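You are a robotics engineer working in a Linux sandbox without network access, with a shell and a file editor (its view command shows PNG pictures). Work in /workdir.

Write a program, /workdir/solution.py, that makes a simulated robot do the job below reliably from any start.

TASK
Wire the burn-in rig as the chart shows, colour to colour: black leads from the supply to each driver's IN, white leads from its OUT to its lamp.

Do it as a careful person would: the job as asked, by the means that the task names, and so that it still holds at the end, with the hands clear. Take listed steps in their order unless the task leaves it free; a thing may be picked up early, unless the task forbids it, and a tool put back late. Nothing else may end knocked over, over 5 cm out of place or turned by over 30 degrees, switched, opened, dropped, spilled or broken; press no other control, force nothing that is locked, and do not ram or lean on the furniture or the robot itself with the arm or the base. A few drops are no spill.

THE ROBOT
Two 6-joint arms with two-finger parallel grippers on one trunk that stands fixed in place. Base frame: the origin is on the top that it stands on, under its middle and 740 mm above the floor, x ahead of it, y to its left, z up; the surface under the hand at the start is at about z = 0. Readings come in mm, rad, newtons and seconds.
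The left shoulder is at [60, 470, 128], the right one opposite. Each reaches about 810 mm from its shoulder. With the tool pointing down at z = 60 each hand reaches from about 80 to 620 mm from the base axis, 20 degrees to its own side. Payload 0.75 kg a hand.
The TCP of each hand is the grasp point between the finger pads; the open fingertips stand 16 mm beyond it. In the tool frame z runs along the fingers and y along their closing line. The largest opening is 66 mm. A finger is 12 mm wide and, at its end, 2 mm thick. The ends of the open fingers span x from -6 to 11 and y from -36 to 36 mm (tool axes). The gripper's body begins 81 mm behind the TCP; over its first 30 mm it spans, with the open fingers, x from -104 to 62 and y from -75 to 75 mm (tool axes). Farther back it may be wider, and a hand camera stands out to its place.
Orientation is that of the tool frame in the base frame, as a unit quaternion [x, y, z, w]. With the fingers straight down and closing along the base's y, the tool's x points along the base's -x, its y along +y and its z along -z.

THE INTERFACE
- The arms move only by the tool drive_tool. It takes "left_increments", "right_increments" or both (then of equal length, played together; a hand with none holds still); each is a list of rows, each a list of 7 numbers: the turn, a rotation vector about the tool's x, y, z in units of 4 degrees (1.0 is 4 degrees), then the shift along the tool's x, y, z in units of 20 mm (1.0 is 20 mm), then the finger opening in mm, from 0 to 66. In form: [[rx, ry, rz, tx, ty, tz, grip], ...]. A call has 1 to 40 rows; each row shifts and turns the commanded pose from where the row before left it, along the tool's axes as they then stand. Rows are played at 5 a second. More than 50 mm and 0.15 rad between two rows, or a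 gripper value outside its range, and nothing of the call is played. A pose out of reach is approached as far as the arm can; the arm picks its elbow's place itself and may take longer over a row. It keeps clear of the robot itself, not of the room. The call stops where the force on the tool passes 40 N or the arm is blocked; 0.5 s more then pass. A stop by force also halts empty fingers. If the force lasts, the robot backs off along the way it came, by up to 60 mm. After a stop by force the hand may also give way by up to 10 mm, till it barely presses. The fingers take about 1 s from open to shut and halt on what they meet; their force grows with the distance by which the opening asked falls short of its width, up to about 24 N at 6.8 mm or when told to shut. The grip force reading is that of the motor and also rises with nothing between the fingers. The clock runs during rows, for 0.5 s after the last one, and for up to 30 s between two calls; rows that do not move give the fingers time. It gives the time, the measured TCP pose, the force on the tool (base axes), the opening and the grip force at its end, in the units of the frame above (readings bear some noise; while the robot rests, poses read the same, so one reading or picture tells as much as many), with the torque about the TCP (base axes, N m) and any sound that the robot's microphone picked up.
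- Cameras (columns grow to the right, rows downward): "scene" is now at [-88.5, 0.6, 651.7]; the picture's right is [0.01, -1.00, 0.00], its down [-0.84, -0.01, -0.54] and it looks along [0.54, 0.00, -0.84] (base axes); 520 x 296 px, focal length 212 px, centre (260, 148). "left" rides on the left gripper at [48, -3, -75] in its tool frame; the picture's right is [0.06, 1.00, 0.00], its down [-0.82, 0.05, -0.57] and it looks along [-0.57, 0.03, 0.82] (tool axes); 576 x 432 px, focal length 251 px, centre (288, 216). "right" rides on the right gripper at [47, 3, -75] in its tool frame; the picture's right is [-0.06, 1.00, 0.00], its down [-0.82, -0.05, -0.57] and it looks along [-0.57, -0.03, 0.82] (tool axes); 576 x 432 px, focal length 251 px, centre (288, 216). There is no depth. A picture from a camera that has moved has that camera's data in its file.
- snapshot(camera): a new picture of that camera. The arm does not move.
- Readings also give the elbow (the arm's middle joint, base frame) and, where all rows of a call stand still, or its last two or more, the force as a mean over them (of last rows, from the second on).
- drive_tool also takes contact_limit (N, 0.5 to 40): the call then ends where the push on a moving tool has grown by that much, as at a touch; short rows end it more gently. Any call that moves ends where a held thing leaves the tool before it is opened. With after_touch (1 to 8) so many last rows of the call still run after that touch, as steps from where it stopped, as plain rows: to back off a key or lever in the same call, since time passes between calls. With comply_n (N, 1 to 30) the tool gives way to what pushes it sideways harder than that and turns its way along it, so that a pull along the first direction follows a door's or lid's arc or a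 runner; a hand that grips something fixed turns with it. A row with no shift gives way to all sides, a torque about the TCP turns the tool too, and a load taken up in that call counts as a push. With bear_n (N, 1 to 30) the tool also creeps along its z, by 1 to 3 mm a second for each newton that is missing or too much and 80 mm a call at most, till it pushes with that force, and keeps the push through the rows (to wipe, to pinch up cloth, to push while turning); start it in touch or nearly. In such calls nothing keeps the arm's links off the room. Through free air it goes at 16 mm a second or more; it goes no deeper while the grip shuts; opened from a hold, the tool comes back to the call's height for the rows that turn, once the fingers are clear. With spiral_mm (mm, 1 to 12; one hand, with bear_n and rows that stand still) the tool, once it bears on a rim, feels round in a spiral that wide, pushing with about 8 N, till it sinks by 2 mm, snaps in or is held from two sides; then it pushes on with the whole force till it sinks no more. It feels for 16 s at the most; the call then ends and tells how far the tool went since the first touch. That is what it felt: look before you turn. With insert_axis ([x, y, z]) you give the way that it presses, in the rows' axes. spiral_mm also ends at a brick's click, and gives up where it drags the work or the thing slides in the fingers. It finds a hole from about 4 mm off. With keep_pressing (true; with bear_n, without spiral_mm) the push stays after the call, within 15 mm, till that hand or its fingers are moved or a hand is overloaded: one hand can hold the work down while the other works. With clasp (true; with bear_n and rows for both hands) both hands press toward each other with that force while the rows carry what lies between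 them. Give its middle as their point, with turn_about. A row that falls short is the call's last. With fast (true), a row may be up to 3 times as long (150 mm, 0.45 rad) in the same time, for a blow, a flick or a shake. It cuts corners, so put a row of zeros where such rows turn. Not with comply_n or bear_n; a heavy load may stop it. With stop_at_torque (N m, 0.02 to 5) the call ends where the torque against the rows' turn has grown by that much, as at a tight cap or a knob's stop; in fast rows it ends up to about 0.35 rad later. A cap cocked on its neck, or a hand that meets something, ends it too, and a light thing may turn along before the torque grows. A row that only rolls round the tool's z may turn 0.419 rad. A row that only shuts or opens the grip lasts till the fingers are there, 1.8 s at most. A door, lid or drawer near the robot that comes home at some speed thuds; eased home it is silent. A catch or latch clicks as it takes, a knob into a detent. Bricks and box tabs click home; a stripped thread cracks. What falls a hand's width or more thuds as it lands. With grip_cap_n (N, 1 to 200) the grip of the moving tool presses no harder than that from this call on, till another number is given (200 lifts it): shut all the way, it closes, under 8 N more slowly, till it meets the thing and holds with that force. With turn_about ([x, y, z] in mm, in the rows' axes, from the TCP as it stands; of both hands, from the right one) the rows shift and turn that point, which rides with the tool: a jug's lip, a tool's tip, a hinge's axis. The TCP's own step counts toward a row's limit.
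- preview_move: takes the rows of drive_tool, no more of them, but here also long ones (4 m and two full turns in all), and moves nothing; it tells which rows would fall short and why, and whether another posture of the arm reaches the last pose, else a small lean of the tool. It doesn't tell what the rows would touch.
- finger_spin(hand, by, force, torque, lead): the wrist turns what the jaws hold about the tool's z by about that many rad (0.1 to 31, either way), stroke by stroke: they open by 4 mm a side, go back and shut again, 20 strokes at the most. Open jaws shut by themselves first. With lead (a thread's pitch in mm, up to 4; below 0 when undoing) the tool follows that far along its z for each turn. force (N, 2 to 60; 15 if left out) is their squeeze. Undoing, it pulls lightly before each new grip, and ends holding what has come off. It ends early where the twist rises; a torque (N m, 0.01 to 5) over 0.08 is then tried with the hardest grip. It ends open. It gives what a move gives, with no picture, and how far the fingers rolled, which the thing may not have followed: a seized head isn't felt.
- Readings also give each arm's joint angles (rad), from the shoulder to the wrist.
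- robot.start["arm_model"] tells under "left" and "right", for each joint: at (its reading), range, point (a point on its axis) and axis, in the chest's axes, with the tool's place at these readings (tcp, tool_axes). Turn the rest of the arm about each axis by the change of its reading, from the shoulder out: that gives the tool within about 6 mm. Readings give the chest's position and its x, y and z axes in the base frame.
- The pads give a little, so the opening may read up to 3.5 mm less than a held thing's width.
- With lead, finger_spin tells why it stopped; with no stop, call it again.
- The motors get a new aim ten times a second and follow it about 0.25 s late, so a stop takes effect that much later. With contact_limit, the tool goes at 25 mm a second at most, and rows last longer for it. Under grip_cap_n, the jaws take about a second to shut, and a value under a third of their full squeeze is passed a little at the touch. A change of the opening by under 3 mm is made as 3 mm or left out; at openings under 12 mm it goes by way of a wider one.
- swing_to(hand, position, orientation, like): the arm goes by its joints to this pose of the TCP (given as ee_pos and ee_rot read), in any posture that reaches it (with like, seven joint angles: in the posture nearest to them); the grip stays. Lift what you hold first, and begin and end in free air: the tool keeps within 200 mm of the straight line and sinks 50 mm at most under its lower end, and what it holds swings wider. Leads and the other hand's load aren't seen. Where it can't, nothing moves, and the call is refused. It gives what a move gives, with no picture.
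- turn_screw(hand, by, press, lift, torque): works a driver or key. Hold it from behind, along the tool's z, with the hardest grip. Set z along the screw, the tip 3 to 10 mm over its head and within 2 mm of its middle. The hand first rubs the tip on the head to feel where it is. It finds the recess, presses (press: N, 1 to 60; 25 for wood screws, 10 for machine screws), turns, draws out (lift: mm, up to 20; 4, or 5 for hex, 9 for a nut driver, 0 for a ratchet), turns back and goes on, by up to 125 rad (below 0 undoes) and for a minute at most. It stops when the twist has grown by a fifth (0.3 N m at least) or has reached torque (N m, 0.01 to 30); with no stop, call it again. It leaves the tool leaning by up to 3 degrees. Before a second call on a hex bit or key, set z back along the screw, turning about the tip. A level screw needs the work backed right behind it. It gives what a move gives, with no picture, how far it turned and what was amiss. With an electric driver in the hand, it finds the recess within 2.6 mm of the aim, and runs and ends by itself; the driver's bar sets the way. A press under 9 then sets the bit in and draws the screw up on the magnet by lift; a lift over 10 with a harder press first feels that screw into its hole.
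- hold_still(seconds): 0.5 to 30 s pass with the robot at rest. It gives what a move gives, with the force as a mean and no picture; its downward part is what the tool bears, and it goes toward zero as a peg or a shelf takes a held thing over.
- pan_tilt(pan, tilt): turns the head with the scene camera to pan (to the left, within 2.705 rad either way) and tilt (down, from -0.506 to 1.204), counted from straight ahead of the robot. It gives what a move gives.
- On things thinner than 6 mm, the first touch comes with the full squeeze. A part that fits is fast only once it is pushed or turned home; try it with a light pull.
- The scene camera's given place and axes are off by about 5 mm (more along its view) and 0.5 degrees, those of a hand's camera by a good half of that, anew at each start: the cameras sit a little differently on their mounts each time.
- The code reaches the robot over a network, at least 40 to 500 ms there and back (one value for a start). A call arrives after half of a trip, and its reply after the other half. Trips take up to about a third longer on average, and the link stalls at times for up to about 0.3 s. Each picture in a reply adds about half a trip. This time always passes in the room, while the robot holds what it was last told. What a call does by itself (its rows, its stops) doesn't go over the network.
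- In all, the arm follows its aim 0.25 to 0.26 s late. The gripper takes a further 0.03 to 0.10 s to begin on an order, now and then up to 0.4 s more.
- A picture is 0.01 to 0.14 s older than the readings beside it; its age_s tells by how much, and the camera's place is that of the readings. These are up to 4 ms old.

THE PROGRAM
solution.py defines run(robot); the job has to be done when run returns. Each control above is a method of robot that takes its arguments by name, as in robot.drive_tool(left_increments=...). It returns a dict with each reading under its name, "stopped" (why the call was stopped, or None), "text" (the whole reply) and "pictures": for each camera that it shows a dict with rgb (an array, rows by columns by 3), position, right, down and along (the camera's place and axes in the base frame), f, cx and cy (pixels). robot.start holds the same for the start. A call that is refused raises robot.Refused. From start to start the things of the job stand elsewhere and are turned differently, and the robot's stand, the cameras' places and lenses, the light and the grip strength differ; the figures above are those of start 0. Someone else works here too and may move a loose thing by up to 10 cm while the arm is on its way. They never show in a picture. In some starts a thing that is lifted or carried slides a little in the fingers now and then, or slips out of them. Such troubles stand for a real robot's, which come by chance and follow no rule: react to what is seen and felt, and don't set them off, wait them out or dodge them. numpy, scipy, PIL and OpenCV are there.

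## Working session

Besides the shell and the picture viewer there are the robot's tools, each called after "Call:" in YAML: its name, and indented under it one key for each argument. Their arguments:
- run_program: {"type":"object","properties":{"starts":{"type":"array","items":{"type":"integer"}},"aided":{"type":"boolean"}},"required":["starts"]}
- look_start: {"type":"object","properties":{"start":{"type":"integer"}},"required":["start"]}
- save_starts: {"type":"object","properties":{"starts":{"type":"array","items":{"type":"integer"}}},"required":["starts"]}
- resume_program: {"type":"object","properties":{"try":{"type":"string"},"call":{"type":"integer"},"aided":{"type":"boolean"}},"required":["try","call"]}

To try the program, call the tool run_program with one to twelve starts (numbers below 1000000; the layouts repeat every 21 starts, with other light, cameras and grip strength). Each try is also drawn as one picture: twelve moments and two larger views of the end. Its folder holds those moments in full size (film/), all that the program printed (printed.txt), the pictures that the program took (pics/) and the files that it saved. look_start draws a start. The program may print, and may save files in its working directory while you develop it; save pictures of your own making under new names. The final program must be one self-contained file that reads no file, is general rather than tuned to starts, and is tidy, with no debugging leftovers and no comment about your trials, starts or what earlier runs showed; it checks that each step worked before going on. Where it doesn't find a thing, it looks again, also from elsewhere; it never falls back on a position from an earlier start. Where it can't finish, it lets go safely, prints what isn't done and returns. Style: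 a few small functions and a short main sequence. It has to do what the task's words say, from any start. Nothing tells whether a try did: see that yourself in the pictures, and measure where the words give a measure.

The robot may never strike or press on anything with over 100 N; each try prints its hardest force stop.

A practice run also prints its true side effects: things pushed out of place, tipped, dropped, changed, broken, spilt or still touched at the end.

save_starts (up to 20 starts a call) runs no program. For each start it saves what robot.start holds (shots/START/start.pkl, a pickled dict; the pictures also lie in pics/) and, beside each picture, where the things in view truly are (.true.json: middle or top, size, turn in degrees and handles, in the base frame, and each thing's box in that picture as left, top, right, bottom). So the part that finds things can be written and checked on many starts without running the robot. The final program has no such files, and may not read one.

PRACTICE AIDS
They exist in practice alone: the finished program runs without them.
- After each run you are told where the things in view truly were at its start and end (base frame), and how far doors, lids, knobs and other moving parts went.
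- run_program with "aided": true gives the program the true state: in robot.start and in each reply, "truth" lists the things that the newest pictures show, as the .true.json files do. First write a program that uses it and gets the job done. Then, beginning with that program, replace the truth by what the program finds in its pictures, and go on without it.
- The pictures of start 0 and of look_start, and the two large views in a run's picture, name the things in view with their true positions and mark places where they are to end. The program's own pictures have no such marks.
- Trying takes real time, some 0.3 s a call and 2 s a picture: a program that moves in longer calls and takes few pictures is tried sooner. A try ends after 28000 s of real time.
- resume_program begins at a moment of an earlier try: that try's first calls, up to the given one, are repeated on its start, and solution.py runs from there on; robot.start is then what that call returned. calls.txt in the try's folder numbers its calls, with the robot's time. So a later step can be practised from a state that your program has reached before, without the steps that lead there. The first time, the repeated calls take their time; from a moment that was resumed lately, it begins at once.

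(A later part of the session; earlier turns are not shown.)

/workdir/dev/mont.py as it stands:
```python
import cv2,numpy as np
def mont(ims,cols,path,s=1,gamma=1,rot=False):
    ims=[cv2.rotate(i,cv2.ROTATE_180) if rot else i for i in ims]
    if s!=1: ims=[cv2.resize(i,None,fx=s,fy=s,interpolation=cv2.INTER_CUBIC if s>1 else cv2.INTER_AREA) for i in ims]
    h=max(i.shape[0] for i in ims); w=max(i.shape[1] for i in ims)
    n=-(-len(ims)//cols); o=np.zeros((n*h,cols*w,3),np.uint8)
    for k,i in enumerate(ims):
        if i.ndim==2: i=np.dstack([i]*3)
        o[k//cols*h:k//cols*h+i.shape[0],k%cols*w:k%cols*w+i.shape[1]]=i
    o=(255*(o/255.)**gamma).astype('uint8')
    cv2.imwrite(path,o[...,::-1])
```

```bash
cd /workdir && cat parts/f_plan.py parts/g_act.py
```

```text
# What to do next

Grip = namedtuple("Grip", "width opening height leans")
BY_PLUG, BY_CABLE = Grip(14, 24, 1.0, (0, 12, -12, 22, -22)), Grip(4, 14, -0.7, (0, 12, -12, 22, -22, 32, -32))
Job = namedtuple("Job", "arm end grip spot route socket leaves")


def grasp_at(spot, grip, lean, above=0.0):
    """The stance that has the fingertips astride a spot (x, y, yaw), the lower one at the grip's height."""
    tips = np.r_[spot[:2], grip.height + above + (grip.width / 2 + 1) * abs(np.sin(np.radians(lean)))]
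    return np.r_[tips + axes_of(spot[2], 0, lean) @ [-2, 0, 16], spot[2], 0, lean]


def unwound(plugs, fars, goals):
    """The headings of plugs, counted so that turning them to zero on the way to the goals puts no loop in the cable."""
    return wrap(plugs[..., 2], wrap(bearing(plugs[..., :2] - fars), bearing(goals - fars)))


def pointing_away(places, fars):
    return np.concatenate([places, bearing(places - fars)[..., None]], -1)


def trailed(kind, fars, socket):
    """Where the far plugs of leads come to lie when the near ones go into the socket."""
    chord, length = fars - BACKS[socket], kind.cable + RELIEF
    return BACKS[socket] + unit(chord) * np.clip(norm(chord), 0.8 * length, 0.97 * length)[..., None]


def tries_at(spot, tried):
    return sum(norm((job.spot - spot)[:2]) < 15 for job in tried)


def intrusion(rig, lines, sockets):
    """How far each point of loose leads, from plug to plug, is in the way of these sockets' loops."""
    return rig.near_loops(lines, sockets, np.r_[25, [8] * (lines.shape[-2] - 2), 25])


class Choice:
    """The ways to go on with one loose end of a lead, and what each would cost. Half wired leads come first, then the
    black ones. A lead that lies under another would twist round it, and one under a loop would catch on it:
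    so the upper lead goes first, and leads are moved off from where a loop is to be."""

    def __init__(self, rig, bench, end, ends, tried):
        self.rig, self.bench, self.end, self.tried = rig, bench, end, tried
        self.room, self.length, self.loose = bench.room(end), end.kind.cable + RELIEF, end.socket is None
        self.others = [other for other in ends if other.socket is None and not same_lead(end, other)]
        self.sockets = self.open_sockets() if self.loose else [rig.partner(end.socket)]
        earlier = [np.int32(bench.pixels(line_of(other))) for other in self.others if end.kind is not other.kind is rig.due]
        self.forbidden = cv2.polylines(np.zeros_like(self.room), earlier, False, 1, 24)

    def open_sockets(self):
        """The sockets at which the lead may be begun: the leftmost leads go to the left."""
        rig, end = self.rig, self.end
        aside = [other.plug[1] + other.far[1] - end.plug[1] - end.far[1] for other in self.others if other.kind is end.kind]
        fresh = np.array([socket for socket in rig.empty(end.kind) if rig.partner(socket) not in rig.filled], int)
        sides = np.sign(SOCKETS[fresh, 1])
        return [int(socket) for socket, side in zip(fresh, sides) if sum(np.sign(aside) == side) < sum(sides == side)]

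    def worn(self, spot, to_socket):
        return 2.5 * tries_at(spot, [job for job in self.tried if to_socket == (job.socket is not None)])

    def cramped(self, plugs):
        return excess(30 - self.bench.at(self.room, lay(plugs, [[-8, 0], [12, 0]])).min(-1)) / 7

    def awkwardness(self, plugs, fars, socket):
        """How badly plugs (x, y, heading) would lie for the arm that is to take them to the socket."""
        rig, arm = self.rig, self.rig.arms[SOCKET_Y[socket] < 0]
        reach, from_mast = norm(plugs[..., :2] - arm.foot), plugs[..., :2] - rig.mast
        wrist = arm.swivel(plugs) + arm.sign * unwound(plugs, fars, BACKS[socket])
        beyond = [(plugs[..., 0] + 60) / 20, (reach - 545) / 20, (195 - reach) / 20, (145 - norm(from_mast)) / 20,
                  (abs(from_mast[..., 1]) - 500) / 8, (40 - from_mast[..., 0]) / 15, (abs(wrist) - 150) / 20]
        return 2 * np.sqrt(excess(beyond)).sum(0) + self.cramped(plugs) + 3 * rig.near_loops(plugs, rig.wired)

    def scraped(self, fars, after):
        """The cost of dragging the far plug, which hooks whatever lies in its way."""
        nearest = self.bench.at(self.room, np.linspace(fars, after, 16)[2:]).min(0)
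        return 4 * excess(1 - nearest / 12) * np.minimum(norm(after - fars) / 30, 1) + norm(after - fars) / 200

    def sequel(self, plugs, fars, socket):
        """The cost of what follows when these plugs go into the socket: a cable that curls, a far plug that lies ill."""
        if not self.loose:
            return 0
        back, after = BACKS[socket], trailed(self.end.kind, fars, socket)
        heading = 180 + 1.3 * wrap(bearing(after - back) - 180)
        nearest = norm(np.linspace(plugs[..., :2], back + 0 * fars, 7) - fars).min(0)
        awkward = self.awkwardness(np.concatenate([after, heading[..., None]], -1), back, self.rig.partner(socket))
        return awkward * (1.8 if self.end.kind is WHITE else 1) + 15 * excess(0.72 - norm(fars - back) / self.length) \
            + excess(90 - nearest) / 30 + self.scraped(fars, after) + norm(plugs[..., :2] - back) / 500

    def hindrance(self, plugs, fars, lines):
        """How hard the lead would be to wire from there, and how much it would be in the way of loops and leads."""
        rig, orders = self.rig, [(plugs, fars), (pointing_away(fars, plugs[..., :2]), plugs[..., :2])]
        wiring = np.min([self.awkwardness(*order, socket) + self.sequel(*order, socket)
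                         for order in orders[:1 + self.loose] for socket in self.sockets], 0)
        if not self.loose:
            return wiring
        near, clear = intrusion(rig, lines, rig.wired + rig.empty(rig.due)), self.bench.at(self.room, lines)
        crossings = excess(18 - clear).sum(-1) / 40 + excess(12 - clear.min(-1)) / 5
        return wiring * (1 if self.end.kind is rig.due else 0.4) + 5 * near.max(-1) + 8 * near.mean(-1) \
            + crossings + 4 * self.bench.at(self.forbidden, lines).max(-1)

    def crowded(self):
        """The cost of pinching the plug itself; beside another plug the fingers have no room."""
        beside = lay(self.end.plug, [[-2, -13], [-2, 13]])
        wedged = any(norm(beside - place).min() < 15 for other in self.others for place in (other.plug[:2], other.far))
        return 4 * self.bench.crowding(self.end.plug, BY_PLUG, 6) + 20 * wedged

    def options(self, piles):
        """Pairs of a cost and of the jobs that go with it. Piles are pairs of an upper and a lower lead."""
        rig, end = self.rig, self.end
        covers, buried = (any(same_lead(end, pile[level]) for pile in piles) for level in (0, 1))
        turn = -40 if not self.loose else 0 if end.kind is rig.due else 40
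        for socket in self.sockets:
            covered = max([intrusion(rig, line_of(other), [socket]).max() for other in self.others], default=0)
            cost = self.sequel(end.plug, end.far, socket) + self.loose * (covered + 16 * (covered == 1)) + 20 * buried
            yield turn + cost + 1.5 * self.crowded() + self.worn(end.plug, True), self.carry(socket)
        turn = min(turn, 0 if intrusion(rig, line_of(end), rig.empty(rig.due)).max() == 1 else 3 if covers else 40)
        turn += 3 + 14 * buried + self.worn(end.plug, False) + 0.7 * sum(job.socket is None for job in self.tried)
        for arm in rig.arms:
            if self.sockets and norm(end.course[:12, :2] - arm.foot).min() < 580:
                gain, places = self.better_places(arm)
                for grip, extra in ((BY_PLUG, self.crowded()), (BY_CABLE, 3 if end.kind is WHITE else 1.5)):
                    yield turn + extra + 14 / (1 + excess(gain)), self.shift(arm, grip, places)

    def carry(self, socket):
        """A job that takes the plug straight to the socket, if there is a way."""
        end, y = self.end, SOCKET_Y[socket]
        spot = np.r_[end.plug[:2], unwound(end.plug, end.far, BACKS[socket])]
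        arms = sorted(self.rig.arms, key=lambda arm: -arm.sign * y)
        for lean, arm, roll in product((0, 6, -6, 11, -11), arms, (0, 15, 25) if end.kind is BLACK else [0]):
            grasp, front = grasp_at(spot, BY_PLUG, lean), np.array([-75, y, CARRY_HEIGHT, 0, 0, -arm.sign * roll])
            slackened = lifted(grasp) + (front - lifted(grasp)) * [0.3, 0.3, 0, 0, 0, 1]
            route = [grasp, lifted(grasp), slackened, front]
            if arm.reaches(np.r_[-5, y, 47, front[3:]]) and self.rig.allows(arm, route, BY_PLUG.opening):
                yield Job(arm, end, BY_PLUG, spot, route, socket, trailed(end.kind, end.far, socket))
                return

    def better_places(self, arm):
        """Places for the plug where the lead would be less of a hindrance, the best first, and what the best gains."""
        end, loose = self.end, self.loose
        moves = grid(range(-340, 341, 20), range(-340, 341, 20), (-30, 0, 30))
        moves = moves[(norm(moves[:, :2]) > 35) & (norm(moves[:, :2]) < 345)]
        chord, before = end.plug[:2] + moves[:, :2] - end.far, wrap(bearing(end.plug[:2] - end.far), end.plug[2])
        plugs = np.column_stack([end.far + chord, wrap(bearing(chord), before) + moves[:, 2]])
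        span, reach = norm(chord) / (self.length + RELIEF * loose), norm(plugs[:, :2] - arm.foot)
        fars = end.far + chord * (excess(1 - 0.98 / span) * loose)[:, None]
        slack = 15 * excess(0.96 - span) if loose else 5 * excess(0.88 - span) + 200 * excess(span - 0.93)
        costs = self.hindrance(plugs, fars, np.linspace(plugs[:, :2], fars, 32, axis=1)) + self.cramped(plugs) + slack \
            + self.scraped(end.far, fars) + norm(moves[:, :2]) / 250 + abs(moves[:, 2]) / 100 \
            + abs(plugs[:, 2] - end.plug[2]) / 120 + excess(reach - 555) + excess(190 - reach)
        return self.hindrance(end.plug, end.far, line_of(end)) + 0.5 - costs.min(), plugs[np.argsort(costs)[:60]]

    def holds(self, arm, grip):
        """Spots (x, y, yaw) and leans at which the arm might pinch the lead, the best first."""
        holds = []
        for steps, spot in enumerate([self.end.plug] if grip is BY_PLUG else self.end.course[1:14]):
            crowding, swivel = self.bench.crowding(spot, grip, 6), arm.swivel(spot)
            cost = 20 * crowding + steps / 5 + self.worn(spot, False) + 2 * self.rig.near_loops(spot, self.rig.wired)
            for lean, turn in product(grip.leans, (0, 180, -180, 360, -360)):
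                yaw = wrap(spot[2]) + turn
                if (grip is BY_PLUG or crowding < 0.2) and abs(swivel + arm.sign * yaw) < 170:
                    holds.append((cost + abs(lean) / 25 + abs(swivel + arm.sign * yaw) / 300, np.r_[spot[:2], yaw], lean))
        return [hold[1:] for hold in sorted(holds, key=lambda hold: hold[0])]

    def shift(self, arm, grip, places):
        """Jobs that pinch the lead and lay it down with its plug at one of the places, lifting its slack on the way."""
        end, offered = self.end, []
        for spot, lean in self.holds(arm, grip):
            grasp = grasp_at(spot, grip, lean)
            if len(offered) > 1 or any(norm(spot[:2] - other) < 15 for other in offered) \
                    or not self.rig.allows(arm, [grasp, lifted(grasp)], grip.opening):
                continue
            for place in places:
                turn = place[2] - end.plug[2]
                moved = np.r_[lay([*place[:2], turn], [spot[:2] - end.plug[:2]])[0], spot[2] + turn]
                goal = grasp_at(moved, grip, lean if grip is BY_CABLE else lean / 2, above=2.5)
                slack = norm(spot[:2] - end.far) ** 2 - norm((spot + moved)[:2] / 2 - end.far) ** 2
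                crest = lifted((grasp + goal) / 2, np.clip(0.85 * np.sqrt(excess(slack)), CARRY_HEIGHT, 180))
                route = [grasp, lifted(grasp), crest, lifted(goal), goal]
                if self.rig.allows(arm, route[1:], grip.opening):
                    offered.append(spot[:2])
                    yield Job(arm, end, grip, spot, route, None, place[:2])
                    break


def jobs(rig, bench, tried):
    """Things to do, the best first. No lead is begun while another of its kind is half wired."""
    ends = [end for kind in (BLACK, WHITE) if rig.empty(kind)
            for end in bench.leads(kind, rig.begun(kind))[:len(rig.empty(kind))]]
    piles = list(find_piles(rig, bench, ends))
    options = [option for end in ends for option in Choice(rig, bench, end, ends, tried).options(piles)]
    for _, offers in sorted(options, key=lambda option: option[0]):
        yield from (job for job in offers if job.socket is None or job.end.socket is not None or not rig.begun(job.end.kind))


# Doing it

def sweep(rig):
    views = []
    for arm in rig.arms:
        for aside in range(30, 541, 85):
            arm.move(arm.station(225, aside, 180, -90, -10 if aside > 100 else -3), step=44, rest=3)
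            views.append(arm.look())
        arm.park()
    return Bench(views, rig)


def look_closely(rig, job):
    """The job's spot as it is now, and how much lies in the fingers' way there."""
    job.arm.move(job.arm.above(job.spot), rest=3)
    view, kind = job.arm.look(), job.end.kind
    near = Bench([view], rig)
    if job.grip is BY_PLUG:
        pose = fit_plug(view, [view.rgb], kind, frame([*job.spot[:2], 6], axes_of(job.end.plug[2])), in_hand=False)
        spot = np.r_[pose[:2, 3], job.spot[2] + wrap(bearing(pose[:2, 0]) - job.end.plug[2])]
        if near.at(np.maximum(near.tinted, near.shows[kind]), lay(spot, grid(range(-10, 11, 2), range(-5, 6)))).mean() < 0.82:
            raise Trouble("a plug is no longer where it was")
    else:
        spot, shows = near.centred(kind, job.spot)
        if shows < 0.4:
            return spot, 1.0
    return spot, near.crowding(spot, job.grip, 5)


def take_hold(arm, grasp, grip):
    arm.grip = grip.opening
    arm.move(lifted(grasp, 90))
    arm.settle(lifted(grasp, grasp[2] + 17), tolerance=1.3, step=15)
    arm.move(grasp, step=3)
    arm.ease()
    arm.fingers(0, rest=6)


def check_hold(arm, grip, slack=0.0):
    if not grip.width - 3.5 < arm.gap < grip.width + slack:
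        raise Trouble(f"the {arm.side} hand holds {arm.gap:.1f} mm and not {grip.width}")


def let_go(arm, grip):
    arm.fingers(grip.opening)
    back = arm.stance - np.r_[15 * arm.pose[:3, 2] + [2, 0, 0], 0, 0, 0]
    arm.move(back, lifted(back, 105), step=20)


def roll_over(rig, arm, spot, attempt):
    """Lays down a plug that was lying on its side, so far turned that it tips onto its face."""
    for lean in np.array([50, -50]) * (-1) ** attempt:
        goal = grasp_at(spot, BY_PLUG, lean, above=5 + 4 * attempt)
        if rig.allows(arm, [lifted(goal, 50), goal], BY_PLUG.opening):
            arm.move(lifted(arm.stance, 50), lifted(goal, 50), goal, step=10)
            break
    let_go(arm, BY_PLUG)


def holes_at(rig, view, socket):
    """Where on the rig's face this view shows the socket's hole, if it does."""
    lens = view.pose[:3, 3]
    rays = [view.rays(pixel) for colour, pixel in find_holes(view.rgb) if colour == rig.colours[socket]]
    return [place for place in (lens - ray * lens[0] / ray[0] for ray in rays) if norm(place - SOCKETS[socket]) < 3]


class Insertion:
    """A plug before its socket; held is the plug's pose in the tool's frame."""

    def __init__(self, arm, socket, roll, held):
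        self.arm, self.socket, self.roll, self.held = arm, socket, roll, held
        self.kind, self.hole = TAKES[socket], SOCKETS[socket]

    @property
    def depth(self):
        return carry(self.arm.pose @ self.held, [self.kind.tip, 0, 0])[0]

    def at(self, depth, aside=0.0, up=0.0):
        """The stance that has the plug straight, with its tip so deep in the hole."""
        plug = frame(self.hole + [depth - self.kind.tip, aside, up], axes_of(0, 0, self.roll))
        return stance_of(plug @ np.linalg.inv(self.held))

    def line_up(self, rig):
        """Finds the hole, and the plug between the fingers: it is what two views before the rig have in common."""
        self.arm.move(self.at(-36), step=15, rest=2)
        farther = self.arm.look()
        self.arm.settle(self.at(-10), step=6)
        check_hold(self.arm, BY_PLUG)
        view = self.arm.look()
        self.hole = next(iter(holes_at(rig, view, self.socket)), self.hole)
        plug = fit_plug(view, [view.rgb, farther.rgb], self.kind, view.tool @ self.held, in_hand=True)
        self.held = np.linalg.inv(view.tool) @ plug
        if not -13 < self.at(0)[4] < 32:
            raise Trouble("a plug sits askew in the fingers")

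    def feel(self):
        """Touches the face and rubs in growing circles till the tip drops into the hole."""
        self.arm.move(self.at(-8), step=4)
        self.arm.settle(self.at(-3), tolerance=0.8, step=2)
        self.arm.move(self.at(1), step=2, push=(2, 0, 0))
        for radius in (1, 2, 3):
            if self.depth < 3:
                circle = [self.at(1.5, *radius * towards(angle)) for angle in range(0, 361, 30)]
                self.arm.drive(self.arm.aims(circle + [self.at(1.5)], push=(4, 0, 0)))

    def press(self):
        """Pushes harder and harder till the plug snaps home, then eases off. Tells whether it did."""
        for force in (4, 8, 10, 12, 14, 16, 18):
            self.arm.move(self.at(self.depth + 2), push=(force, 0, 0), rest=2)
            if "snap" in self.arm.heard or force >= 12 and self.depth < 2.5:
                break
        self.arm.ease()
        return "snap" in self.arm.heard


def seat(rig, insertion):
    for _ in range(2):
        insertion.line_up(rig)
        insertion.feel()
        if insertion.press():
            return rig.filled.add(insertion.socket)
        insertion.arm.move(insertion.at(-8), step=4)
    raise Trouble(f"the plug does not go into {rig.name(insertion.socket)}")


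def do(rig, job, spot, above, attempt):
    """Picks up at the spot, then seats the plug or lays the lead down. After a mishap it puts back what it holds."""
    arm, grasp = job.arm, grasp_at(spot, job.grip, job.route[0][5], above)
    slack = 0 if job.socket is not None else 1.5 if job.grip is BY_PLUG else 3
    take_hold(arm, grasp, job.grip)
    check_hold(arm, job.grip, slack)
    if job.end.kind is WHITE and job.grip is BY_PLUG and on_its_side(arm.gap):
        roll_over(rig, arm, spot, attempt)
        raise Trouble("a flat plug lay on its side")
    held = carry(np.linalg.inv(arm.pose), [*spot[:2], 6 + abs(grasp[5]) / 10]) * [1, 0, 1]
    try:
        arm.move(lifted(grasp), *job.route[2:], step=20)
        check_hold(arm, job.grip, slack)
        if job.socket is not None:
            seat(rig, Insertion(arm, job.socket, job.route[-1][5], frame(held, DOWN)))
    except Trouble:
        if arm.gap > 1.5:
            back, passed = np.r_[min(arm.stance[0], -45), arm.stance[1:]], norm(job.route - arm.stance).argmin()
            arm.move(back, lifted(back, max(back[2], CARRY_HEIGHT)), *job.route[:passed][:0:-1], lifted(grasp),
                     grasp + [0, 0, 3, 0, 0, 0], step=20)
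        raise
    rig.left_at[job.socket if job.end.socket is None else job.end.socket] = job.leaves
    let_go(arm, job.grip)


def advance(rig, tried):
    """Seats one more plug, or else moves a lead so that it can be done. At a spot tried before it is less choosy."""
    earlier = tried[:]
    for job in jobs(rig, sweep(rig), earlier):
        if not tries_at(job.spot, tried[len(earlier):]):
            tried.append(job)
            (spot, crowding), attempt = look_closely(rig, job), tries_at(job.spot, earlier)
            if job.grip is BY_PLUG or crowding < 0.07 + 0.04 * attempt:
                return do(rig, job, spot, 2.5 * (job.grip is BY_PLUG and crowding > 0.04), attempt)
            job.arm.park()
    raise Trouble("no lead can be taken hold of")


def inspect(rig):
    """Looks at each filled socket, and counts it as empty again if its hole shows."""
    for arm in rig.arms:
        for socket in [socket for socket in sorted(rig.filled) if rig.arm_at(SOCKET_Y[socket]) is arm]:
            arm.move(np.array([-65, SOCKET_Y[socket], 95, 0, 0, 0]), rest=3)
            if holes_at(rig, arm.look(), socket):
                rig.filled.remove(socket)
        arm.park()


def stand_clear(arms):
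    """Lets go and parks the arms, at a second or third try if need be."""
    for arm in arms * 3:
        if norm(arm.stance - arm.home) > 30:
            with suppress(Trouble):
                if arm.stance[2] < 85:
                    arm.fingers(BY_PLUG.opening)
                    arm.move(lifted(arm.stance, 105), step=20)
                arm.park()
            with suppress(Trouble):
                arm.anchor()


def wire(rig):
    tried, most, setbacks = [], 0, 0
    while len(rig.filled) < 16 and setbacks < 20:
        for arm in rig.arms:
            arm.heard = ""
        try:
            advance(rig, tried)
        except Trouble as trouble:
            print(f"Looking again: {trouble}")
        stand_clear(rig.arms)
        if len(rig.filled) == 16 or setbacks == 8 or any("pop" in arm.heard for arm in rig.arms):
            with suppress(Trouble):
                inspect(rig)
            stand_clear(rig.arms)
        setbacks += 1
        if len(rig.filled) > most:
            tried, most, setbacks = [], len(rig.filled), 0


def run(robot):
    arms, rig = [Arm(robot, side) for side in ("left", "right")], None
    try:
        stand_clear(arms)
        rig = Rig(robot, arms)
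        wire(rig)
    except Trouble as trouble:
        print(f"Stopping: {trouble}")
        stand_clear(arms)
    missing = [rig.name(socket) for socket in range(16) if socket not in rig.filled] if rig else ["any socket"]
    print("Not done: no plug is in " + ", ".join(missing) if missing else "All eight leads are plugged in.")
```

```bash
cd /workdir && cat dev/wrap.py dev/mk.py dev/build.py dev/s.py dev/benches.py dev/two.sh
```

```text
"""Runs the parts with logging."""
import sys,pickle,time,traceback,types
sys.path.insert(0,'/workdir/dev')
import numpy as np,cv2
def make(src):
    G={'__name__':'sol'}; exec(src,G)
    np.set_printoptions(precision=1,suppress=True,linewidth=220)
    OUT=open('detail.txt','w'); FINE=open('fine.txt','w'); LOG=dict(views=[],cycles=[]); S=types.SimpleNamespace(rig=None,ends=[],n=0,calls=0)
    def say(*a): print(*a,file=OUT,flush=True); print(*a,file=FINE,flush=True)
    def caller():
        f=sys._getframe(2)
        while f.f_code.co_name in('drive','order','aims','ease','follow','move','settle','fingers','w','look','<genexpr>','<listcomp>'): f=f.f_back
        return f.f_code.co_name
    def wrap(obj,name,after=None,before=None):
        get=(lambda:obj[name]) if isinstance(obj,dict) else (lambda:getattr(obj,name))
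        try: f=get()
        except (KeyError,AttributeError): return
        def w(*a,**k):
            if before: before(*a,**k)
            try: r=f(*a,**k)
            except G['Trouble'] as t:
                if not getattr(t,'told',0): t.told=1; say('  TROUBLE in',name,':',t)
                raise
            if after: after(r,*a,**k)
            return r
        obj.__setitem__(name,w) if isinstance(obj,dict) else setattr(obj,name,w)
    Arm=G['Arm']
    def looked(v,arm):
        v.tag=caller(); v.n=len(LOG['views']); v.cycle=S.n; v.side=arm.side; v.truth=S.truth; d=dict(v.__dict__); cv2.imwrite('v%04d.png'%v.n,d.pop('rgb')[:,:,::-1]); LOG['views'].append(d)
    wrap(Arm,'look',looked)
    def took(r,arm,reply):
        if hasattr(arm,'mount'):
            t=caller()
            print('    ',reply['time'],t,arm.side[0],arm.stance,arm.gap,reply[arm.side+'_wrist_force'],reply.get('heard',''),reply['stopped'] or '',file=FINE,flush=True)
            if 'short' in reply['text']: say('  SHORT',reply['text'][:300])
            if reply.get('heard') and 'snap' not in str(reply.get('heard')): say('  heard',reply['heard'],t)
    wrap(Arm,'take',took); wrap(Arm,'drive'); wrap(Arm,'gets_through',lambda r,arm,*g:r or say('  no way',arm.side[0],g[1],g[-1])); wrap(Arm,'move')
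    def draw(b,ends,job):
        lay=G['lay']; im=np.dstack([110+140*b.shows[G['WHITE']]-110*b.shows[G['BLACK']]]*3)*(0.6+0.4*b.seen[...,None]); im=im.astype('uint8').copy()
        P=[[-13,-7],[13,-7],[22,0],[13,7],[-13,7]]
        for e in ends:
            cv2.polylines(im,[b.pixels(e.course).astype('int32')],False,(0,0,255) if e.socket is None else (0,255,255))
            cv2.polylines(im,[b.pixels(lay(e.plug,P)).astype('int32')],True,(0,255,0))
        for u,l in S.piles: cv2.polylines(im,[b.pixels(l.course).astype('int32')],False,(255,80,0),2)
        for s in S.rig.filled: cv2.circle(im,b.pixels(G['SOCKETS'][s]-[5,0,0]).astype(int).tolist(),5,(0,200,0),-1)
        if job:
            cv2.circle(im,b.pixels(job.leaves).astype(int).tolist(),6,(0,128,255),-1)
            cv2.polylines(im,[b.pixels(np.array(job.route)[:,:2]).astype('int32')],False,(255,255,0) if job.socket is not None else (255,0,255),2); cv2.circle(im,b.pixels(job.spot).astype(int).tolist(),10,(255,255,0),1)
        im=im[::-1,::-1].copy(); cv2.putText(im,str(S.n),(10,40),0,1.3,(0,255,255),3); cv2.imwrite('bench%02d.png'%S.n,im)
    def begin(rig,*a): S.rig=rig; S.n+=1; S.ends=[]; S.piles=[]; LOG['cycles'].append(dict(n=S.n,filled=set(rig.filled))); say('== cycle',S.n,'filled',len(rig.filled),'t',rig.arms[0].reply['time'],'call',S.calls,'real %d'%(time.time()-S.t0))
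    def swept(b,rig): S.bench=b; draw(b,[],None)
    wrap(G,'sweep',swept,begin)
    def leads(r,b,kind,*a): S.ends+=r; say('  leads',kind.name,len(r),[G['SOCKET_Y'][e.socket] for e in r if e.socket is not None]); draw(b,S.ends,None)
    wrap(G['Bench'],'leads',leads)
    def job(rig,j,*a): say('  job',j.arm.side[0],j.end.kind.name,'plug' if j.grip is G['BY_PLUG'] else 'cable',j.spot,'lean',j.route[0][5],'->',G['SOCKET_Y'][j.socket] if j.socket is not None else 'shift',j.route[-1][[0,1,3,5]]); draw(S.bench,S.ends,j)
    wrap(G,'height_near',lambda r,p,e,*a:say('   height',p,e.plug,'%.1f'%r))
    fp=G['find_piles']
    def piles(*a):
        S.piles=list(fp(*a))
        for u,l in S.piles: say('  pile',u.kind.name,u.plug[:2],'on',l.kind.name,l.plug[:2])
        draw(S.bench,S.ends,None); return S.piles
    G['find_piles']=piles
    wrap(G,'look_closely',lambda r,rig,j,*a:say('   close',r[0]-j.spot,'crowding %.2f'%r[1]),job)
    wrap(G,'take_hold',lambda r,arm,g,*a,**k:say('   held',arm.gap,'off',arm.stance-g))
    wrap(G,'roll_over',lambda r,rig,arm,*a:say('   rolled',r,arm.stance,arm.gap)); wrap(G,'check_hold'); wrap(G,'seat'); wrap(G,'advance'); wrap(G,'do')
    
    wrap(G,'inspect',lambda r,rig:say('   inspected',len(rig.filled))); wrap(G,'stand_clear')
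    I=G['Insertion']
    wrap(I,'line_up',lambda r,i,v:say('   in hand',S.held[:3,3],'->',i.held[:3,3],'pitch %.0f'%i.at(0)[4],'gap',i.arm.gap,'hole',i.hole-G['SOCKETS'][i.socket]),lambda i,r:setattr(S,'held',i.held))
    wrap(I,'feel',lambda r,i:say('   felt %.1f'%i.depth))
    wrap(I,'press',lambda r,i:say('   press',r,'%.1f'%i.depth,i.arm.reply[i.arm.side+'_wrist_force']))
    wrap(I,'learn_from_miss',lambda r,i,v:say('   learnt',i.held))
    def run(robot):
        S.t0=time.time(); S.truth=None
        class R:
            start=robot.start; Refused=robot.Refused
            def __getattr__(s,n):
                def f(**k):
                    S.calls+=1; r=getattr(robot,n)(**k)
                    if n=='snapshot': S.truth=r.get('truth')
                    return r
                return f
        try: G['run'](R())
        finally:
            if S.rig: LOG.update(place=S.rig.place,colours=S.rig.colours,start=robot.start,par=[(a.offsets,a.mount_error) for a in S.rig.arms])
            pickle.dump(LOG,open('log.pkl','wb')); say('end real %d cpu %d'%(time.time()-S.t0,time.process_time()))
    return run
import sys; sys.path.insert(0,'/workdir/dev')
import build
src=build.source()+''.join(open(f).read() for f in sys.argv[1:]); compile(src,'s','exec')
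open('/workdir/solution.py','w').write("import sys; sys.path.insert(0,'/workdir/dev')\nimport wrap\nSRC=%r\nrun=wrap.make(SRC)\n"%src)
print(src.count('\n'),'lines')
import glob
def source(): return ''.join(open(f).read() for f in sorted(glob.glob('/workdir/parts/*.py')))
if __name__=='__main__': open('/workdir/solution.py','w').write(source())
"""One line per run: the course of the cycles, and whatever was amiss."""
import sys,re,glob
for pat in sys.argv[1:]:
  for f in sorted(glob.glob(f'/workdir/runs/{pat}*/detail.txt'),key=lambda f:int(re.search(r'start(\d+)',f).group(1))):
    line='';notes=[];n=0;filled=0;pend=False
    for l in open(f):
        w=l.split()
        if pend and (l.startswith('==') or l.startswith('  job') or 'in advance' in l): line+='?'; pend=False
        if 'TROUBLE' in l: pend=False
        if l.startswith('=='): n=w[2]; filled=w[4]; line+=' '
        elif l.startswith('  job'): line+=('s' if w[3]=='cable' else 'p') if 'shift' in l else w[2][0].upper()
        elif 'close None' in l: line+='?'
        elif 'crowding' in l: pend=True
        elif l.startswith('   held'): pend=False
        elif 'TROUBLE' in l: line+='!'; notes.append(f"{n}:"+l.split(' : ',1)[1].strip()[:75])
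        elif 'press False' in l: line+='x'
        elif 'heard' in l: notes.append(f"{n}:"+l.strip()[:40])
        elif 'inspected' in l: notes.append(f"{n}:"+l.strip())
        elif 'in hand' in l:
            p=int(re.search(r'pitch (-?\d+)',l).group(1))
            if abs(p)>4: line+=f'({p})'
        elif l.startswith('end'): notes.append(l.strip())
    print(f.split('/')[-2],f'c{n} f{filled}',line,'\n     ','; '.join(notes))
import sys,glob; sys.path.insert(0,'/workdir/dev')
from mont import *
r=sys.argv[1]; part=sys.argv[2]
sl={'l':np.s_[:360,100:800],'r':np.s_[:360,560:1260],'m':np.s_[:360,330:1030],'a':np.s_[:430,100:1260]}[part]
ks=[k for a in sys.argv[3:] for k in (range(int(a.split('-')[0]),int(a.split('-')[-1])+1))]
ims=[]
for k in ks:
    im=cv2.imread(f'runs/{r}/bench%02d.png'%k)[sl][:,:,::-1].copy(); cv2.putText(im,str(k),(10,im.shape[0]-10),0,1.3,(255,255,0),3); ims.append(im)
n=len(ims); w=ims[0].shape[1]; cols=(2 if n<=4 else 3 if n<=9 else 4) if w<800 else (2 if n<=8 else 3)
mont(ims,cols,'dev/m0.png',min(1,1500/cols/w))
python3 dev/benches.py $1 a $3 && cp dev/m0.png dev/m1.png && python3 dev/benches.py $2 a $3 && python3 - <<'EOG'
import cv2,numpy as np
a,b=cv2.imread('/workdir/dev/m1.png'),cv2.imread('/workdir/dev/m0.png'); cv2.imwrite('/workdir/dev/m0.png',np.hstack([cv2.resize(x,None,fx=.6,fy=.6,interpolation=cv2.INTER_AREA) for x in(a,b)]))
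EOG
```

```bash
cd /workdir && python3 dev/mk.py && cp -r parts /tmp/parts_v5
```

```text
1161 lines
```

Call:
run_program:
  starts: [16,14,12,13,15,9,11,17]
  aided: true

```text
start 16: the program ran to its end; ended at 4558 s after 2868 calls; force stops 0; side effects: none; picture: runs/029_start16/film.png
truly, at the start (base frame, mm): black lead middle [336.0, 196.0, 4.0]; round plug middle [284.0, 343.0, 6.0], turned 11.0 degrees; round plug middle [400.0, 54.0, 6.0], turned -157.0 degrees; black lead middle [371.0, -181.0, 3.0]; round plug middle [386.0, -25.0, 6.0], turned -5.0 degrees; round plug middle [366.0, -336.0, 8.0], turned -172.0 degrees; black lead middle [360.0, 169.0, 3.0]; round plug middle [367.0, 319.0, 6.0], turned 15.0 degrees; round plug middle [341.0, 18.0, 6.0], turned -172.0 degrees; black lead middle [338.0, -294.0, 3.0]; round plug middle [365.0, -141.0, 6.0], turned -13.0 degrees; round plug middle [336.0, -450.0, 7.0], turned -174.0 degrees; white lead middle [146.0, 198.0, 3.0]; flat plug middle [188.0, 375.0, 6.0], turned -2.0 degrees; flat plug middle [106.0, 21.0, 6.0], turned -175.0 degrees; white lead middle [258.0, -217.0, 3.0]
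truly, at the end (base frame, mm): black lead middle [337.0, 64.0, 26.0]; round plug middle [407.0, 157.0, 36.0], turned -90.0 degrees; round plug middle [407.0, -29.0, 37.0], turned -91.0 degrees; black lead middle [342.0, -169.0, 17.0]; round plug middle [407.0, -71.0, 36.0], turned -89.0 degrees; black lead middle [324.0, 49.0, 19.0]; round plug middle [407.0, 67.0, 35.0], turned -90.0 degrees; round plug middle [407.0, 13.0, 36.0], turned -90.0 degrees; black lead middle [327.0, -147.0, 24.0]; round plug middle [407.0, -113.0, 36.0], turned -90.0 degrees; white lead middle [314.0, 190.0, 20.0]; flat plug middle [407.0, 269.0, 36.0], turned -90.0 degrees; flat plug middle [407.0, 109.0, 36.0], turned -90.0 degrees; white lead middle [175.0, -121.0, 3.0]; flat plug middle [207.0, 52.0, 6.0], turned -34.0 degrees; flat plug middle [192.0, -304.0, 6.0], turned 179.0 degrees
Looking again: a flat plug lay on its side
Looking again: a flat plug lay on its side
Looking again: a flat plug lay on its side
Looking again: a flat plug lay on its side
Looking again: a flat plug lay on its side
Looking again: a flat plug lay on its side
Looking again: a flat plug lay on its side
Looking again: a flat plug lay on its side
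Looking again: a flat plug lay on its side
Looking again: a flat plug lay on its side
Looking again: a flat plug lay on its side
Looking again: a flat plug lay on its side
Looking again: a flat plug lay on its side
Looking again: a flat plug lay on its side
Looking again: a flat plug lay on its side
Looking again: a flat plug lay on its side
Looking again: a flat plug lay on its side
Looking again: a flat plug lay on its side
Looking again: a flat plug lay on its side
Looking again: a flat plug lay on its side
Not done: no plug is in the yellow driver's socket for the white lead, the blue driver's socket for the white lead, the blue lamp's socket for the white lead, the yellow lamp's socket for the white lead

start 14: the program ran to its end; ended at 2818 s after 1631 calls; force stops 0; side effects: none; picture: runs/029_start14/film.png
truly, at the start (base frame, mm): black lead middle [386.0, 151.0, 3.0]; round plug middle [383.0, 307.0, 6.0], turned 1.0 degrees; round plug middle [387.0, -5.0, 6.0], turned -179.0 degrees; black lead middle [361.0, -237.0, 3.0]; round plug middle [359.0, -81.0, 6.0], turned 0.0 degrees; round plug middle [361.0, -394.0, 7.0], turned -178.0 degrees; black lead middle [329.0, 210.0, 3.0]; round plug middle [283.0, 359.0, 6.0], turned 16.0 degrees; round plug middle [372.0, 59.0, 6.0], turned -164.0 degrees; black lead middle [368.0, -304.0, 3.0]; round plug middle [409.0, -153.0, 6.0], turned -15.0 degrees; round plug middle [325.0, -454.0, 6.0], turned 165.0 degrees; white lead middle [149.0, 69.0, 3.0]; flat plug middle [192.0, 249.0, 6.0], turned -12.0 degrees; flat plug middle [104.0, -111.0, 6.0], turned 172.0 degrees; white lead middle [237.0, -162.0, 3.0]
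truly, at the end (base frame, mm): black lead middle [341.0, 56.0, 26.0]; round plug middle [407.0, 157.0, 36.0], turned -90.0 degrees; round plug middle [407.0, -29.0, 36.0], turned -91.0 degrees; black lead middle [338.0, -163.0, 22.0]; round plug middle [407.0, -71.0, 36.0], turned -90.0 degrees; round plug middle [407.0, -257.0, 36.0], turned -90.0 degrees; black lead middle [324.0, 45.0, 19.0]; round plug middle [407.0, 67.0, 36.0], turned -90.0 degrees; round plug middle [407.0, 13.0, 36.0], turned -90.0 degrees; black lead middle [322.0, -149.0, 35.0]; white lead middle [314.0, 276.0, 17.0]; flat plug middle [407.0, 353.0, 36.0], turned -90.0 degrees; flat plug middle [407.0, 199.0, 36.0], turned -90.0 degrees; white lead middle [352.0, -385.0, 26.0]; flat plug middle [406.0, -301.0, 36.0], turned -83.0 degrees; flat plug middle [407.0, -369.0, 36.0], turned -90.0 degrees
All eight leads are plugged in.

start 12: the program ran to its end; ended at 2908 s after 1637 calls; force stops 0; side effects: none; picture: runs/029_start12/film.png
truly, at the start (base frame, mm): black lead middle [400.0, 157.0, 3.0]; round plug middle [388.0, 313.0, 6.0], turned 4.0 degrees; round plug middle [412.0, 1.0, 6.0], turned -176.0 degrees; black lead middle [323.0, -89.0, 3.0]; round plug middle [274.0, 59.0, 6.0], turned 15.0 degrees; round plug middle [374.0, -237.0, 6.0], turned -163.0 degrees; black lead middle [399.0, 305.0, 3.0]; round plug middle [384.0, 461.0, 6.0], turned 5.0 degrees; round plug middle [412.0, 150.0, 6.0], turned -175.0 degrees; black lead middle [324.0, -209.0, 5.0]; round plug middle [356.0, -57.0, 6.0], turned -6.0 degrees; round plug middle [279.0, -358.0, 6.0], turned 168.0 degrees; white lead middle [183.0, 333.0, 3.0]; flat plug middle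 [200.0, 518.0, 6.0], turned -6.0 degrees; flat plug middle [163.0, 148.0, 6.0], turned 174.0 degrees; white lead middle [161.0, -113.0, 3.0]
truly, at the end (base frame, mm): black lead middle [337.0, 164.0, 25.0]; round plug middle [407.0, 257.0, 36.0], turned -90.0 degrees; round plug middle [407.0, 71.0, 36.0], turned -90.0 degrees; black lead middle [339.0, -64.0, 21.0]; round plug middle [407.0, 29.0, 36.0], turned -90.0 degrees; round plug middle [407.0, -157.0, 36.0], turned -90.0 degrees; black lead middle [324.0, 147.0, 18.0]; round plug middle [407.0, 167.0, 36.0], turned -90.0 degrees; round plug middle [407.0, 113.0, 36.0], turned -90.0 degrees; black lead middle [323.0, -46.0, 21.0]; round plug middle [407.0, -13.0, 36.0], turned -90.0 degrees; round plug middle [407.0, -67.0, 36.0], turned -90.0 degrees; white lead middle [313.0, 377.0, 19.0]; flat plug middle [407.0, 299.0, 35.0], turned -90.0 degrees; flat plug middle [407.0, 453.0, 36.0], turned -90.0 degrees; white lead middle [316.0, -235.0, 25.0]
All eight leads are plugged in.

start 13: the program ran to its end; ended at 2687 s after 1793 calls; force stops 0; side effects: none; picture: runs/029_start13/film.png
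truly, at the start (base frame, mm): black lead middle [283.0, 294.0, 3.0]; round plug middle [271.0, 450.0, 6.0], turned 4.0 degrees; round plug middle [292.0, 138.0, 6.0], turned -176.0 degrees; black lead middle [247.0, -88.0, 3.0]; round plug middle [273.0, 66.0, 6.0], turned -10.0 degrees; round plug middle [218.0, -241.0, 6.0], turned 170.0 degrees; black lead middle [387.0, 167.0, 3.0]; round plug middle [362.0, 321.0, 6.0], turned 9.0 degrees; round plug middle [410.0, 12.0, 6.0], turned -171.0 degrees; black lead middle [326.0, -209.0, 3.0]; round plug middle [352.0, -55.0, 6.0], turned -10.0 degrees; round plug middle [298.0, -363.0, 6.0], turned 170.0 degrees; white lead middle [160.0, 242.0, 3.0]; flat plug middle [199.0, 424.0, 6.0], turned -13.0 degrees; flat plug middle [117.0, 61.0, 6.0], turned 167.0 degrees; white lead middle [122.0, -62.0, 4.0]
truly, at the end (base frame, mm): black lead middle [337.0, 163.0, 27.0]; round plug middle [407.0, 257.0, 36.0], turned -90.0 degrees; round plug middle [407.0, 71.0, 36.0], turned -90.0 degrees; black lead middle [323.0, -44.0, 23.0]; round plug middle [407.0, -13.0, 36.0], turned -90.0 degrees; round plug middle [407.0, -67.0, 36.0], turned -90.0 degrees; black lead middle [326.0, 133.0, 20.0]; round plug middle [407.0, 113.0, 36.0], turned -90.0 degrees; round plug middle [407.0, 167.0, 36.0], turned -91.0 degrees; black lead middle [338.0, -64.0, 25.0]; round plug middle [407.0, 29.0, 36.0], turned -90.0 degrees; round plug middle [407.0, -157.0, 36.0], turned -90.0 degrees; white lead middle [315.0, 288.0, 18.0]; flat plug middle [407.0, 369.0, 36.0], turned -90.0 degrees; flat plug middle [407.0, 209.0, 36.0], turned -90.0 degrees; white lead middle [308.0, -235.0, 18.0]
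Looking again: the right arm did not get there: it fell short
Looking again: the right arm did not get there: it fell short
All eight leads are plugged in.

start 15: the program ran to its end; ended at 2344 s after 1524 calls; force stops 0; side effects: none; picture: runs/029_start15/film.png
truly, at the start (base frame, mm): black lead middle [290.0, 240.0, 3.0]; round plug middle [292.0, 397.0, 6.0], turned -1.0 degrees; round plug middle [285.0, 84.0, 6.0], turned 179.0 degrees; black lead middle [329.0, -77.0, 3.0]; round plug middle [368.0, 75.0, 6.0], turned -15.0 degrees; round plug middle [289.0, -227.0, 6.0], turned 165.0 degrees; black lead middle [399.0, 318.0, 3.0]; round plug middle [409.0, 474.0, 6.0], turned -4.0 degrees; round plug middle [386.0, 162.0, 6.0], turned 176.0 degrees; black lead middle [370.0, -200.0, 3.0]; round plug middle [384.0, -45.0, 6.0], turned -6.0 degrees; round plug middle [353.0, -355.0, 6.0], turned 174.0 degrees; white lead middle [163.0, 146.0, 3.0]; flat plug middle [189.0, 328.0, 6.0], turned -22.0 degrees; flat plug middle [173.0, -39.0, 6.0], turned -171.0 degrees; white lead middle [129.0, -120.0, 3.0]
truly, at the end (base frame, mm): black lead middle [337.0, 164.0, 25.0]; round plug middle [407.0, 257.0, 36.0], turned -90.0 degrees; round plug middle [407.0, 71.0, 35.0], turned -90.0 degrees; black lead middle [337.0, -63.0, 26.0]; round plug middle [407.0, 29.0, 36.0], turned -90.0 degrees; round plug middle [407.0, -157.0, 36.0], turned -90.0 degrees; black lead middle [324.0, 147.0, 18.0]; round plug middle [407.0, 167.0, 35.0], turned -90.0 degrees; round plug middle [407.0, 113.0, 36.0], turned -90.0 degrees; black lead middle [324.0, -47.0, 19.0]; round plug middle [407.0, -13.0, 36.0], turned -90.0 degrees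; round plug middle [407.0, -67.0, 36.0], turned -90.0 degrees; white lead middle [314.0, 380.0, 18.0]; flat plug middle [407.0, 299.0, 36.0], turned -90.0 degrees; flat plug middle [407.0, 453.0, 36.0], turned -91.0 degrees; white lead middle [330.0, -232.0, 26.0]
All eight leads are plugged in.

start 9: the program ran to its end; ended at 2696 s after 1602 calls; force stops 0; side effects: none; picture: runs/029_start9/film.png
truly, at the start (base frame, mm): black lead middle [394.0, 320.0, 3.0]; round plug middle [405.0, 476.0, 6.0], turned -5.0 degrees; round plug middle [380.0, 165.0, 6.0], turned 175.0 degrees; black lead middle [335.0, -198.0, 4.0]; round plug middle [388.0, -57.0, 6.0], turned -1.0 degrees; round plug middle [268.0, -335.0, 6.0], turned 168.0 degrees; black lead middle [279.0, 228.0, 3.0]; round plug middle [255.0, 383.0, 6.0], turned 10.0 degrees; round plug middle [299.0, 73.0, 6.0], turned -172.0 degrees; black lead middle [336.0, -94.0, 3.0]; round plug middle [355.0, 58.0, 6.0], turned -20.0 degrees; round plug middle [353.0, -248.0, 7.0], turned -170.0 degrees; white lead middle [147.0, 197.0, 3.0]; flat plug middle [184.0, 379.0, 6.0], turned -12.0 degrees; flat plug middle [106.0, 15.0, 6.0], turned 168.0 degrees; white lead middle [289.0, -242.0, 3.0]
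truly, at the end (base frame, mm): black lead middle [324.0, 148.0, 20.0]; black lead middle [338.0, -64.0, 23.0]; round plug middle [407.0, 29.0, 36.0], turned -90.0 degrees; black lead middle [337.0, 164.0, 26.0]; round plug middle [407.0, 257.0, 36.0], turned -90.0 degrees; round plug middle [407.0, 71.0, 36.0], turned -90.0 degrees; black lead middle [323.0, -36.0, 23.0]; round plug middle [407.0, -13.0, 36.0], turned -90.0 degrees; round plug middle [407.0, -67.0, 36.0], turned -90.0 degrees; white lead middle [314.0, 288.0, 21.0]; flat plug middle [407.0, 369.0, 36.0], turned -90.0 degrees; flat plug middle [407.0, 209.0, 36.0], turned -90.0 degrees; white lead middle [309.0, -236.0, 18.0]; flat plug middle [407.0, -199.0, 36.0], turned -90.0 degrees; flat plug middle [407.0, -269.0, 36.0], turned -90.0 degrees; white lead middle [314.0, 375.0, 18.0]
All eight leads are plugged in.

start 11: the program ran to its end; ended at 3468 s after 2218 calls; force stops 0; side effects: none; picture: runs/029_start11/film.png
truly, at the start (base frame, mm): black lead middle [359.0, 172.0, 3.0]; round plug middle [359.0, 328.0, 6.0], turned -1.0 degrees; round plug middle [356.0, 15.0, 6.0], turned 179.0 degrees; black lead middle [289.0, -278.0, 3.0]; round plug middle [287.0, -122.0, 6.0], turned 0.0 degrees; round plug middle [289.0, -434.0, 6.0], turned -180.0 degrees; black lead middle [315.0, 129.0, 3.0]; round plug middle [322.0, 285.0, 6.0], turned -3.0 degrees; round plug middle [305.0, -27.0, 6.0], turned 177.0 degrees; black lead middle [383.0, -141.0, 3.0]; round plug middle [400.0, 14.0, 6.0], turned -6.0 degrees; round plug middle [363.0, -296.0, 6.0], turned 171.0 degrees; white lead middle [149.0, 179.0, 3.0]; flat plug middle [145.0, 365.0, 6.0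], turned 1.0 degrees; flat plug middle [150.0, -7.0, 6.0], turned -179.0 degrees; white lead middle [187.0, -339.0, 3.0]
truly, at the end (base frame, mm): black lead middle [338.0, 64.0, 23.0]; round plug middle [407.0, -29.0, 36.0], turned -91.0 degrees; black lead middle [338.0, -164.0, 23.0]; round plug middle [406.0, -257.0, 36.0], turned -90.0 degrees; black lead middle [323.0, 47.0, 20.0]; round plug middle [407.0, 67.0, 35.0], turned -90.0 degrees; round plug middle [407.0, 13.0, 36.0], turned -90.0 degrees; black lead middle [361.0, -110.0, 19.0]; round plug middle [407.0, -167.0, 36.0], turned -90.0 degrees; white lead middle [314.0, 283.0, 17.0]; flat plug middle [407.0, 199.0, 35.0], turned -90.0 degrees; flat plug middle [407.0, 353.0, 36.0], turned -90.0 degrees; white lead middle [308.0, -335.0, 18.0]; flat plug middle [407.0, -299.0, 35.0], turned -90.0 degrees; flat plug middle [407.0, -369.0, 36.0], turned -90.0 degrees; white lead middle [315.0, 189.0, 17.0]
Looking again: the right hand holds 0.0 mm and not 4
Looking again: the right hand holds 0.0 mm and not 4
Looking again: the right hand holds 0.0 mm and not 4
Looking again: the right hand holds 0.0 mm and not 4
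Looking again: the right hand holds 0.0 mm and not 4
Looking again: the right hand holds 0.0 mm and not 4
Looking again: the right hand holds 0.0 mm and not 4
Looking again: the right hand holds 0.0 mm and not 4
Looking again: the right hand holds 0.0 mm and not 4
Looking again: the right hand holds 0.0 mm and not 4
Looking again: the right hand holds 0.0 mm and not 4
All eight leads are plugged in.

start 17: the program ran to its end; ended at 2288 s after 1532 calls; force stops 0; side effects: none; picture: runs/029_start17/film.png
truly, at the start (base frame, mm): black lead middle [280.0, 137.0, 3.0]; round plug middle [266.0, 293.0, 6.0], turned 5.0 degrees; round plug middle [293.0, -18.0, 6.0], turned -175.0 degrees; black lead middle [326.0, -335.0, 3.0]; round plug middle [369.0, -185.0, 6.0], turned -16.0 degrees; round plug middle [281.0, -485.0, 6.0], turned 164.0 degrees; black lead middle [391.0, 126.0, 3.0]; round plug middle [383.0, 282.0, 6.0], turned 3.0 degrees; round plug middle [397.0, -31.0, 6.0], turned -178.0 degrees; black lead middle [389.0, -278.0, 3.0]; round plug middle [410.0, -124.0, 6.0], turned -8.0 degrees; round plug middle [365.0, -433.0, 6.0], turned 172.0 degrees; white lead middle [141.0, 120.0, 3.0]; flat plug middle [164.0, 304.0, 6.0], turned -8.0 degrees; flat plug middle [114.0, -65.0, 6.0], turned 172.0 degrees; white lead middle [219.0, -369.0, 3.0]
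truly, at the end (base frame, mm): black lead middle [323.0, 46.0, 20.0]; round plug middle [407.0, 67.0, 36.0], turned -90.0 degrees; round plug middle [407.0, 13.0, 36.0], turned -90.0 degrees; black lead middle [338.0, -164.0, 24.0]; round plug middle [407.0, -71.0, 36.0], turned -90.0 degrees; round plug middle [407.0, -257.0, 36.0], turned -90.0 degrees; black lead middle [337.0, 64.0, 27.0]; round plug middle [407.0, 157.0, 36.0], turned -90.0 degrees; round plug middle [407.0, -29.0, 36.0], turned -90.0 degrees; black lead middle [323.0, -148.0, 24.0]; round plug middle [407.0, -113.0, 36.0], turned -90.0 degrees; round plug middle [407.0, -167.0, 36.0], turned -89.0 degrees; white lead middle [314.0, 276.0, 17.0]; flat plug middle [407.0, 353.0, 35.0], turned -90.0 degrees; flat plug middle [407.0, 199.0, 35.0], turned -90.0 degrees; white lead middle [330.0, -331.0, 25.0]
All eight leads are plugged in.
```

```bash
cd /workdir && python3 dev/s.py 029; grep -h "height\|pile" runs/029_start16/detail.txt | head -20
```

```text
029_start9 c25 f15  p B B p B B p p p B B p p B B W W W W p W W p W W 
      25:inspected 16; end real 1402 cpu 155
029_start11 c39 f15  p p p B B B B p s! p p s! s! s! s! s! s! s! s! s! s! s B B p p B B W W W W p W W p W s W 
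      9:the right hand holds 0.0 mm and not 4; 12:the right hand holds 0.0 mm and not 4; 13:the right hand holds 0.0 mm and not 4; 14:the right hand holds 0.0 mm and not 4; 15:the right hand holds 0.0 mm and not 4; 16:the right hand holds 0.0 mm and not 4; 16:inspected 4; 17:the right hand holds 0.0 mm and not 4; 18:the right hand holds 0.0 mm and not 4; 19:the right hand holds 0.0 mm and not 4; 20:the right hand holds 0.0 mm and not 4; 21:the right hand holds 0.0 mm and not 4; 39:inspected 16; end real 1731 cpu 213
029_start12 c26 f15  p p B B B B p p s B B B B W W p W p W p W s W W s W 
      26:inspected 16; end real 1479 cpu 150
029_start13 c27 f15  p B B B B p p p p B B p B B W W p W W p W W W! W! p W W 
      23:the right arm did not get there: it fell short; 24:the right arm did not get there: it fell short; 27:inspected 16; end real 1428 cpu 164
029_start14 c23 f15  p p p p B B B B p s B B B B W s W W W W W W W 
      23:inspected 16; end real 1465 cpu 153
029_start15 c22 f15  p B B B B p p B B B B W W W W W s W p W p W 
      22:inspected 16; end real 1241 cpu 142
029_start16 c48 f12  p p p B B B(19) B p p p p B B p p p p p B p B W W W! p! p W W W! p! W! p p p! p! W! p! W! W! p! W! W! W! p! W! p! W! W! 
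      24:a flat plug lay on its side; 25:a flat plug lay on its side; 29:a flat plug lay on its side; 30:a flat plug lay on its side; 31:a flat plug lay on its side; 34:a flat plug lay on its side; 35:a flat plug lay on its side; 36:a flat plug lay on its side; 37:a flat plug lay on its side; 37:inspected 12; 38:a flat plug lay on its side; 39:a flat plug lay on its side; 40:a flat plug lay on its side; 41:a flat plug lay on its side; 42:a flat plug lay on its side; 43:a flat plug lay on its side; 44:a flat plug lay on its side; 45:a flat plug lay on its side; 46:a flat plug lay on its side; 47:a flat plug lay on its side; 48:a flat plug lay on its side; end real 2166 cpu 236
029_start17 c24 f15  p p p p s B B p B B B B p B B W W Wx W W W p W W 
      24:inspected 16; end real 1266 cpu 154
   height [-64.1 202.1] [-19.2 105.  298. ] -0.9
   height [-64.1 202.1] [-51.9 369.6 100.4] -2.7
   height [-292.9  209.4] [-251.7   -5.3  275.2] 3.2
   height [-292.9  209.4] [-318.    70.8  274. ] -0.3
  pile black [-19.2 105. ] on black [-51.9 369.6]
  pile black [ -50.8 -288. ] on white [ -30.7 -154.3]
  pile black [ -82.5 -399.6] on white [ -30.7 -154.3]
  pile white [-251.7   -5.3] on white [-318.    70.8]
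   height [-64.3 204.3] [-19.  104.8 298. ] -0.7
   height [-64.3 204.3] [-52.2 370.1 100. ] -1.7
   height [ -87.7 -235.8] [-294.8  -92.3  147.7] 4.4
   height [ -87.7 -235.8] [ -82.5 -399.5  278.8] -3.5
   height [-293.4  211.9] [-251.6   -5.3  275.3] 3.8
   height [-293.4  211.9] [-233.4  423.9   88.5] 0.8
  pile black [-19.  104.8] on black [-52.2 370.1]
  pile black [-294.8  -92.3] on black [ -82.5 -399.5]
  pile black [-294.8  -92.3] on white [-123.5   14.2]
  pile black [-294.8  -92.3] on white [ -31.  -154.8]
  pile black [ -82.5 -399.5] on white [ -31.  -154.8]
  pile white [-251.6   -5.3] on white [-233.4  423.9]
```

```bash
cd /workdir && python3 dev/benches.py 029_start16 a 1-12
```

```text
(no output)
```

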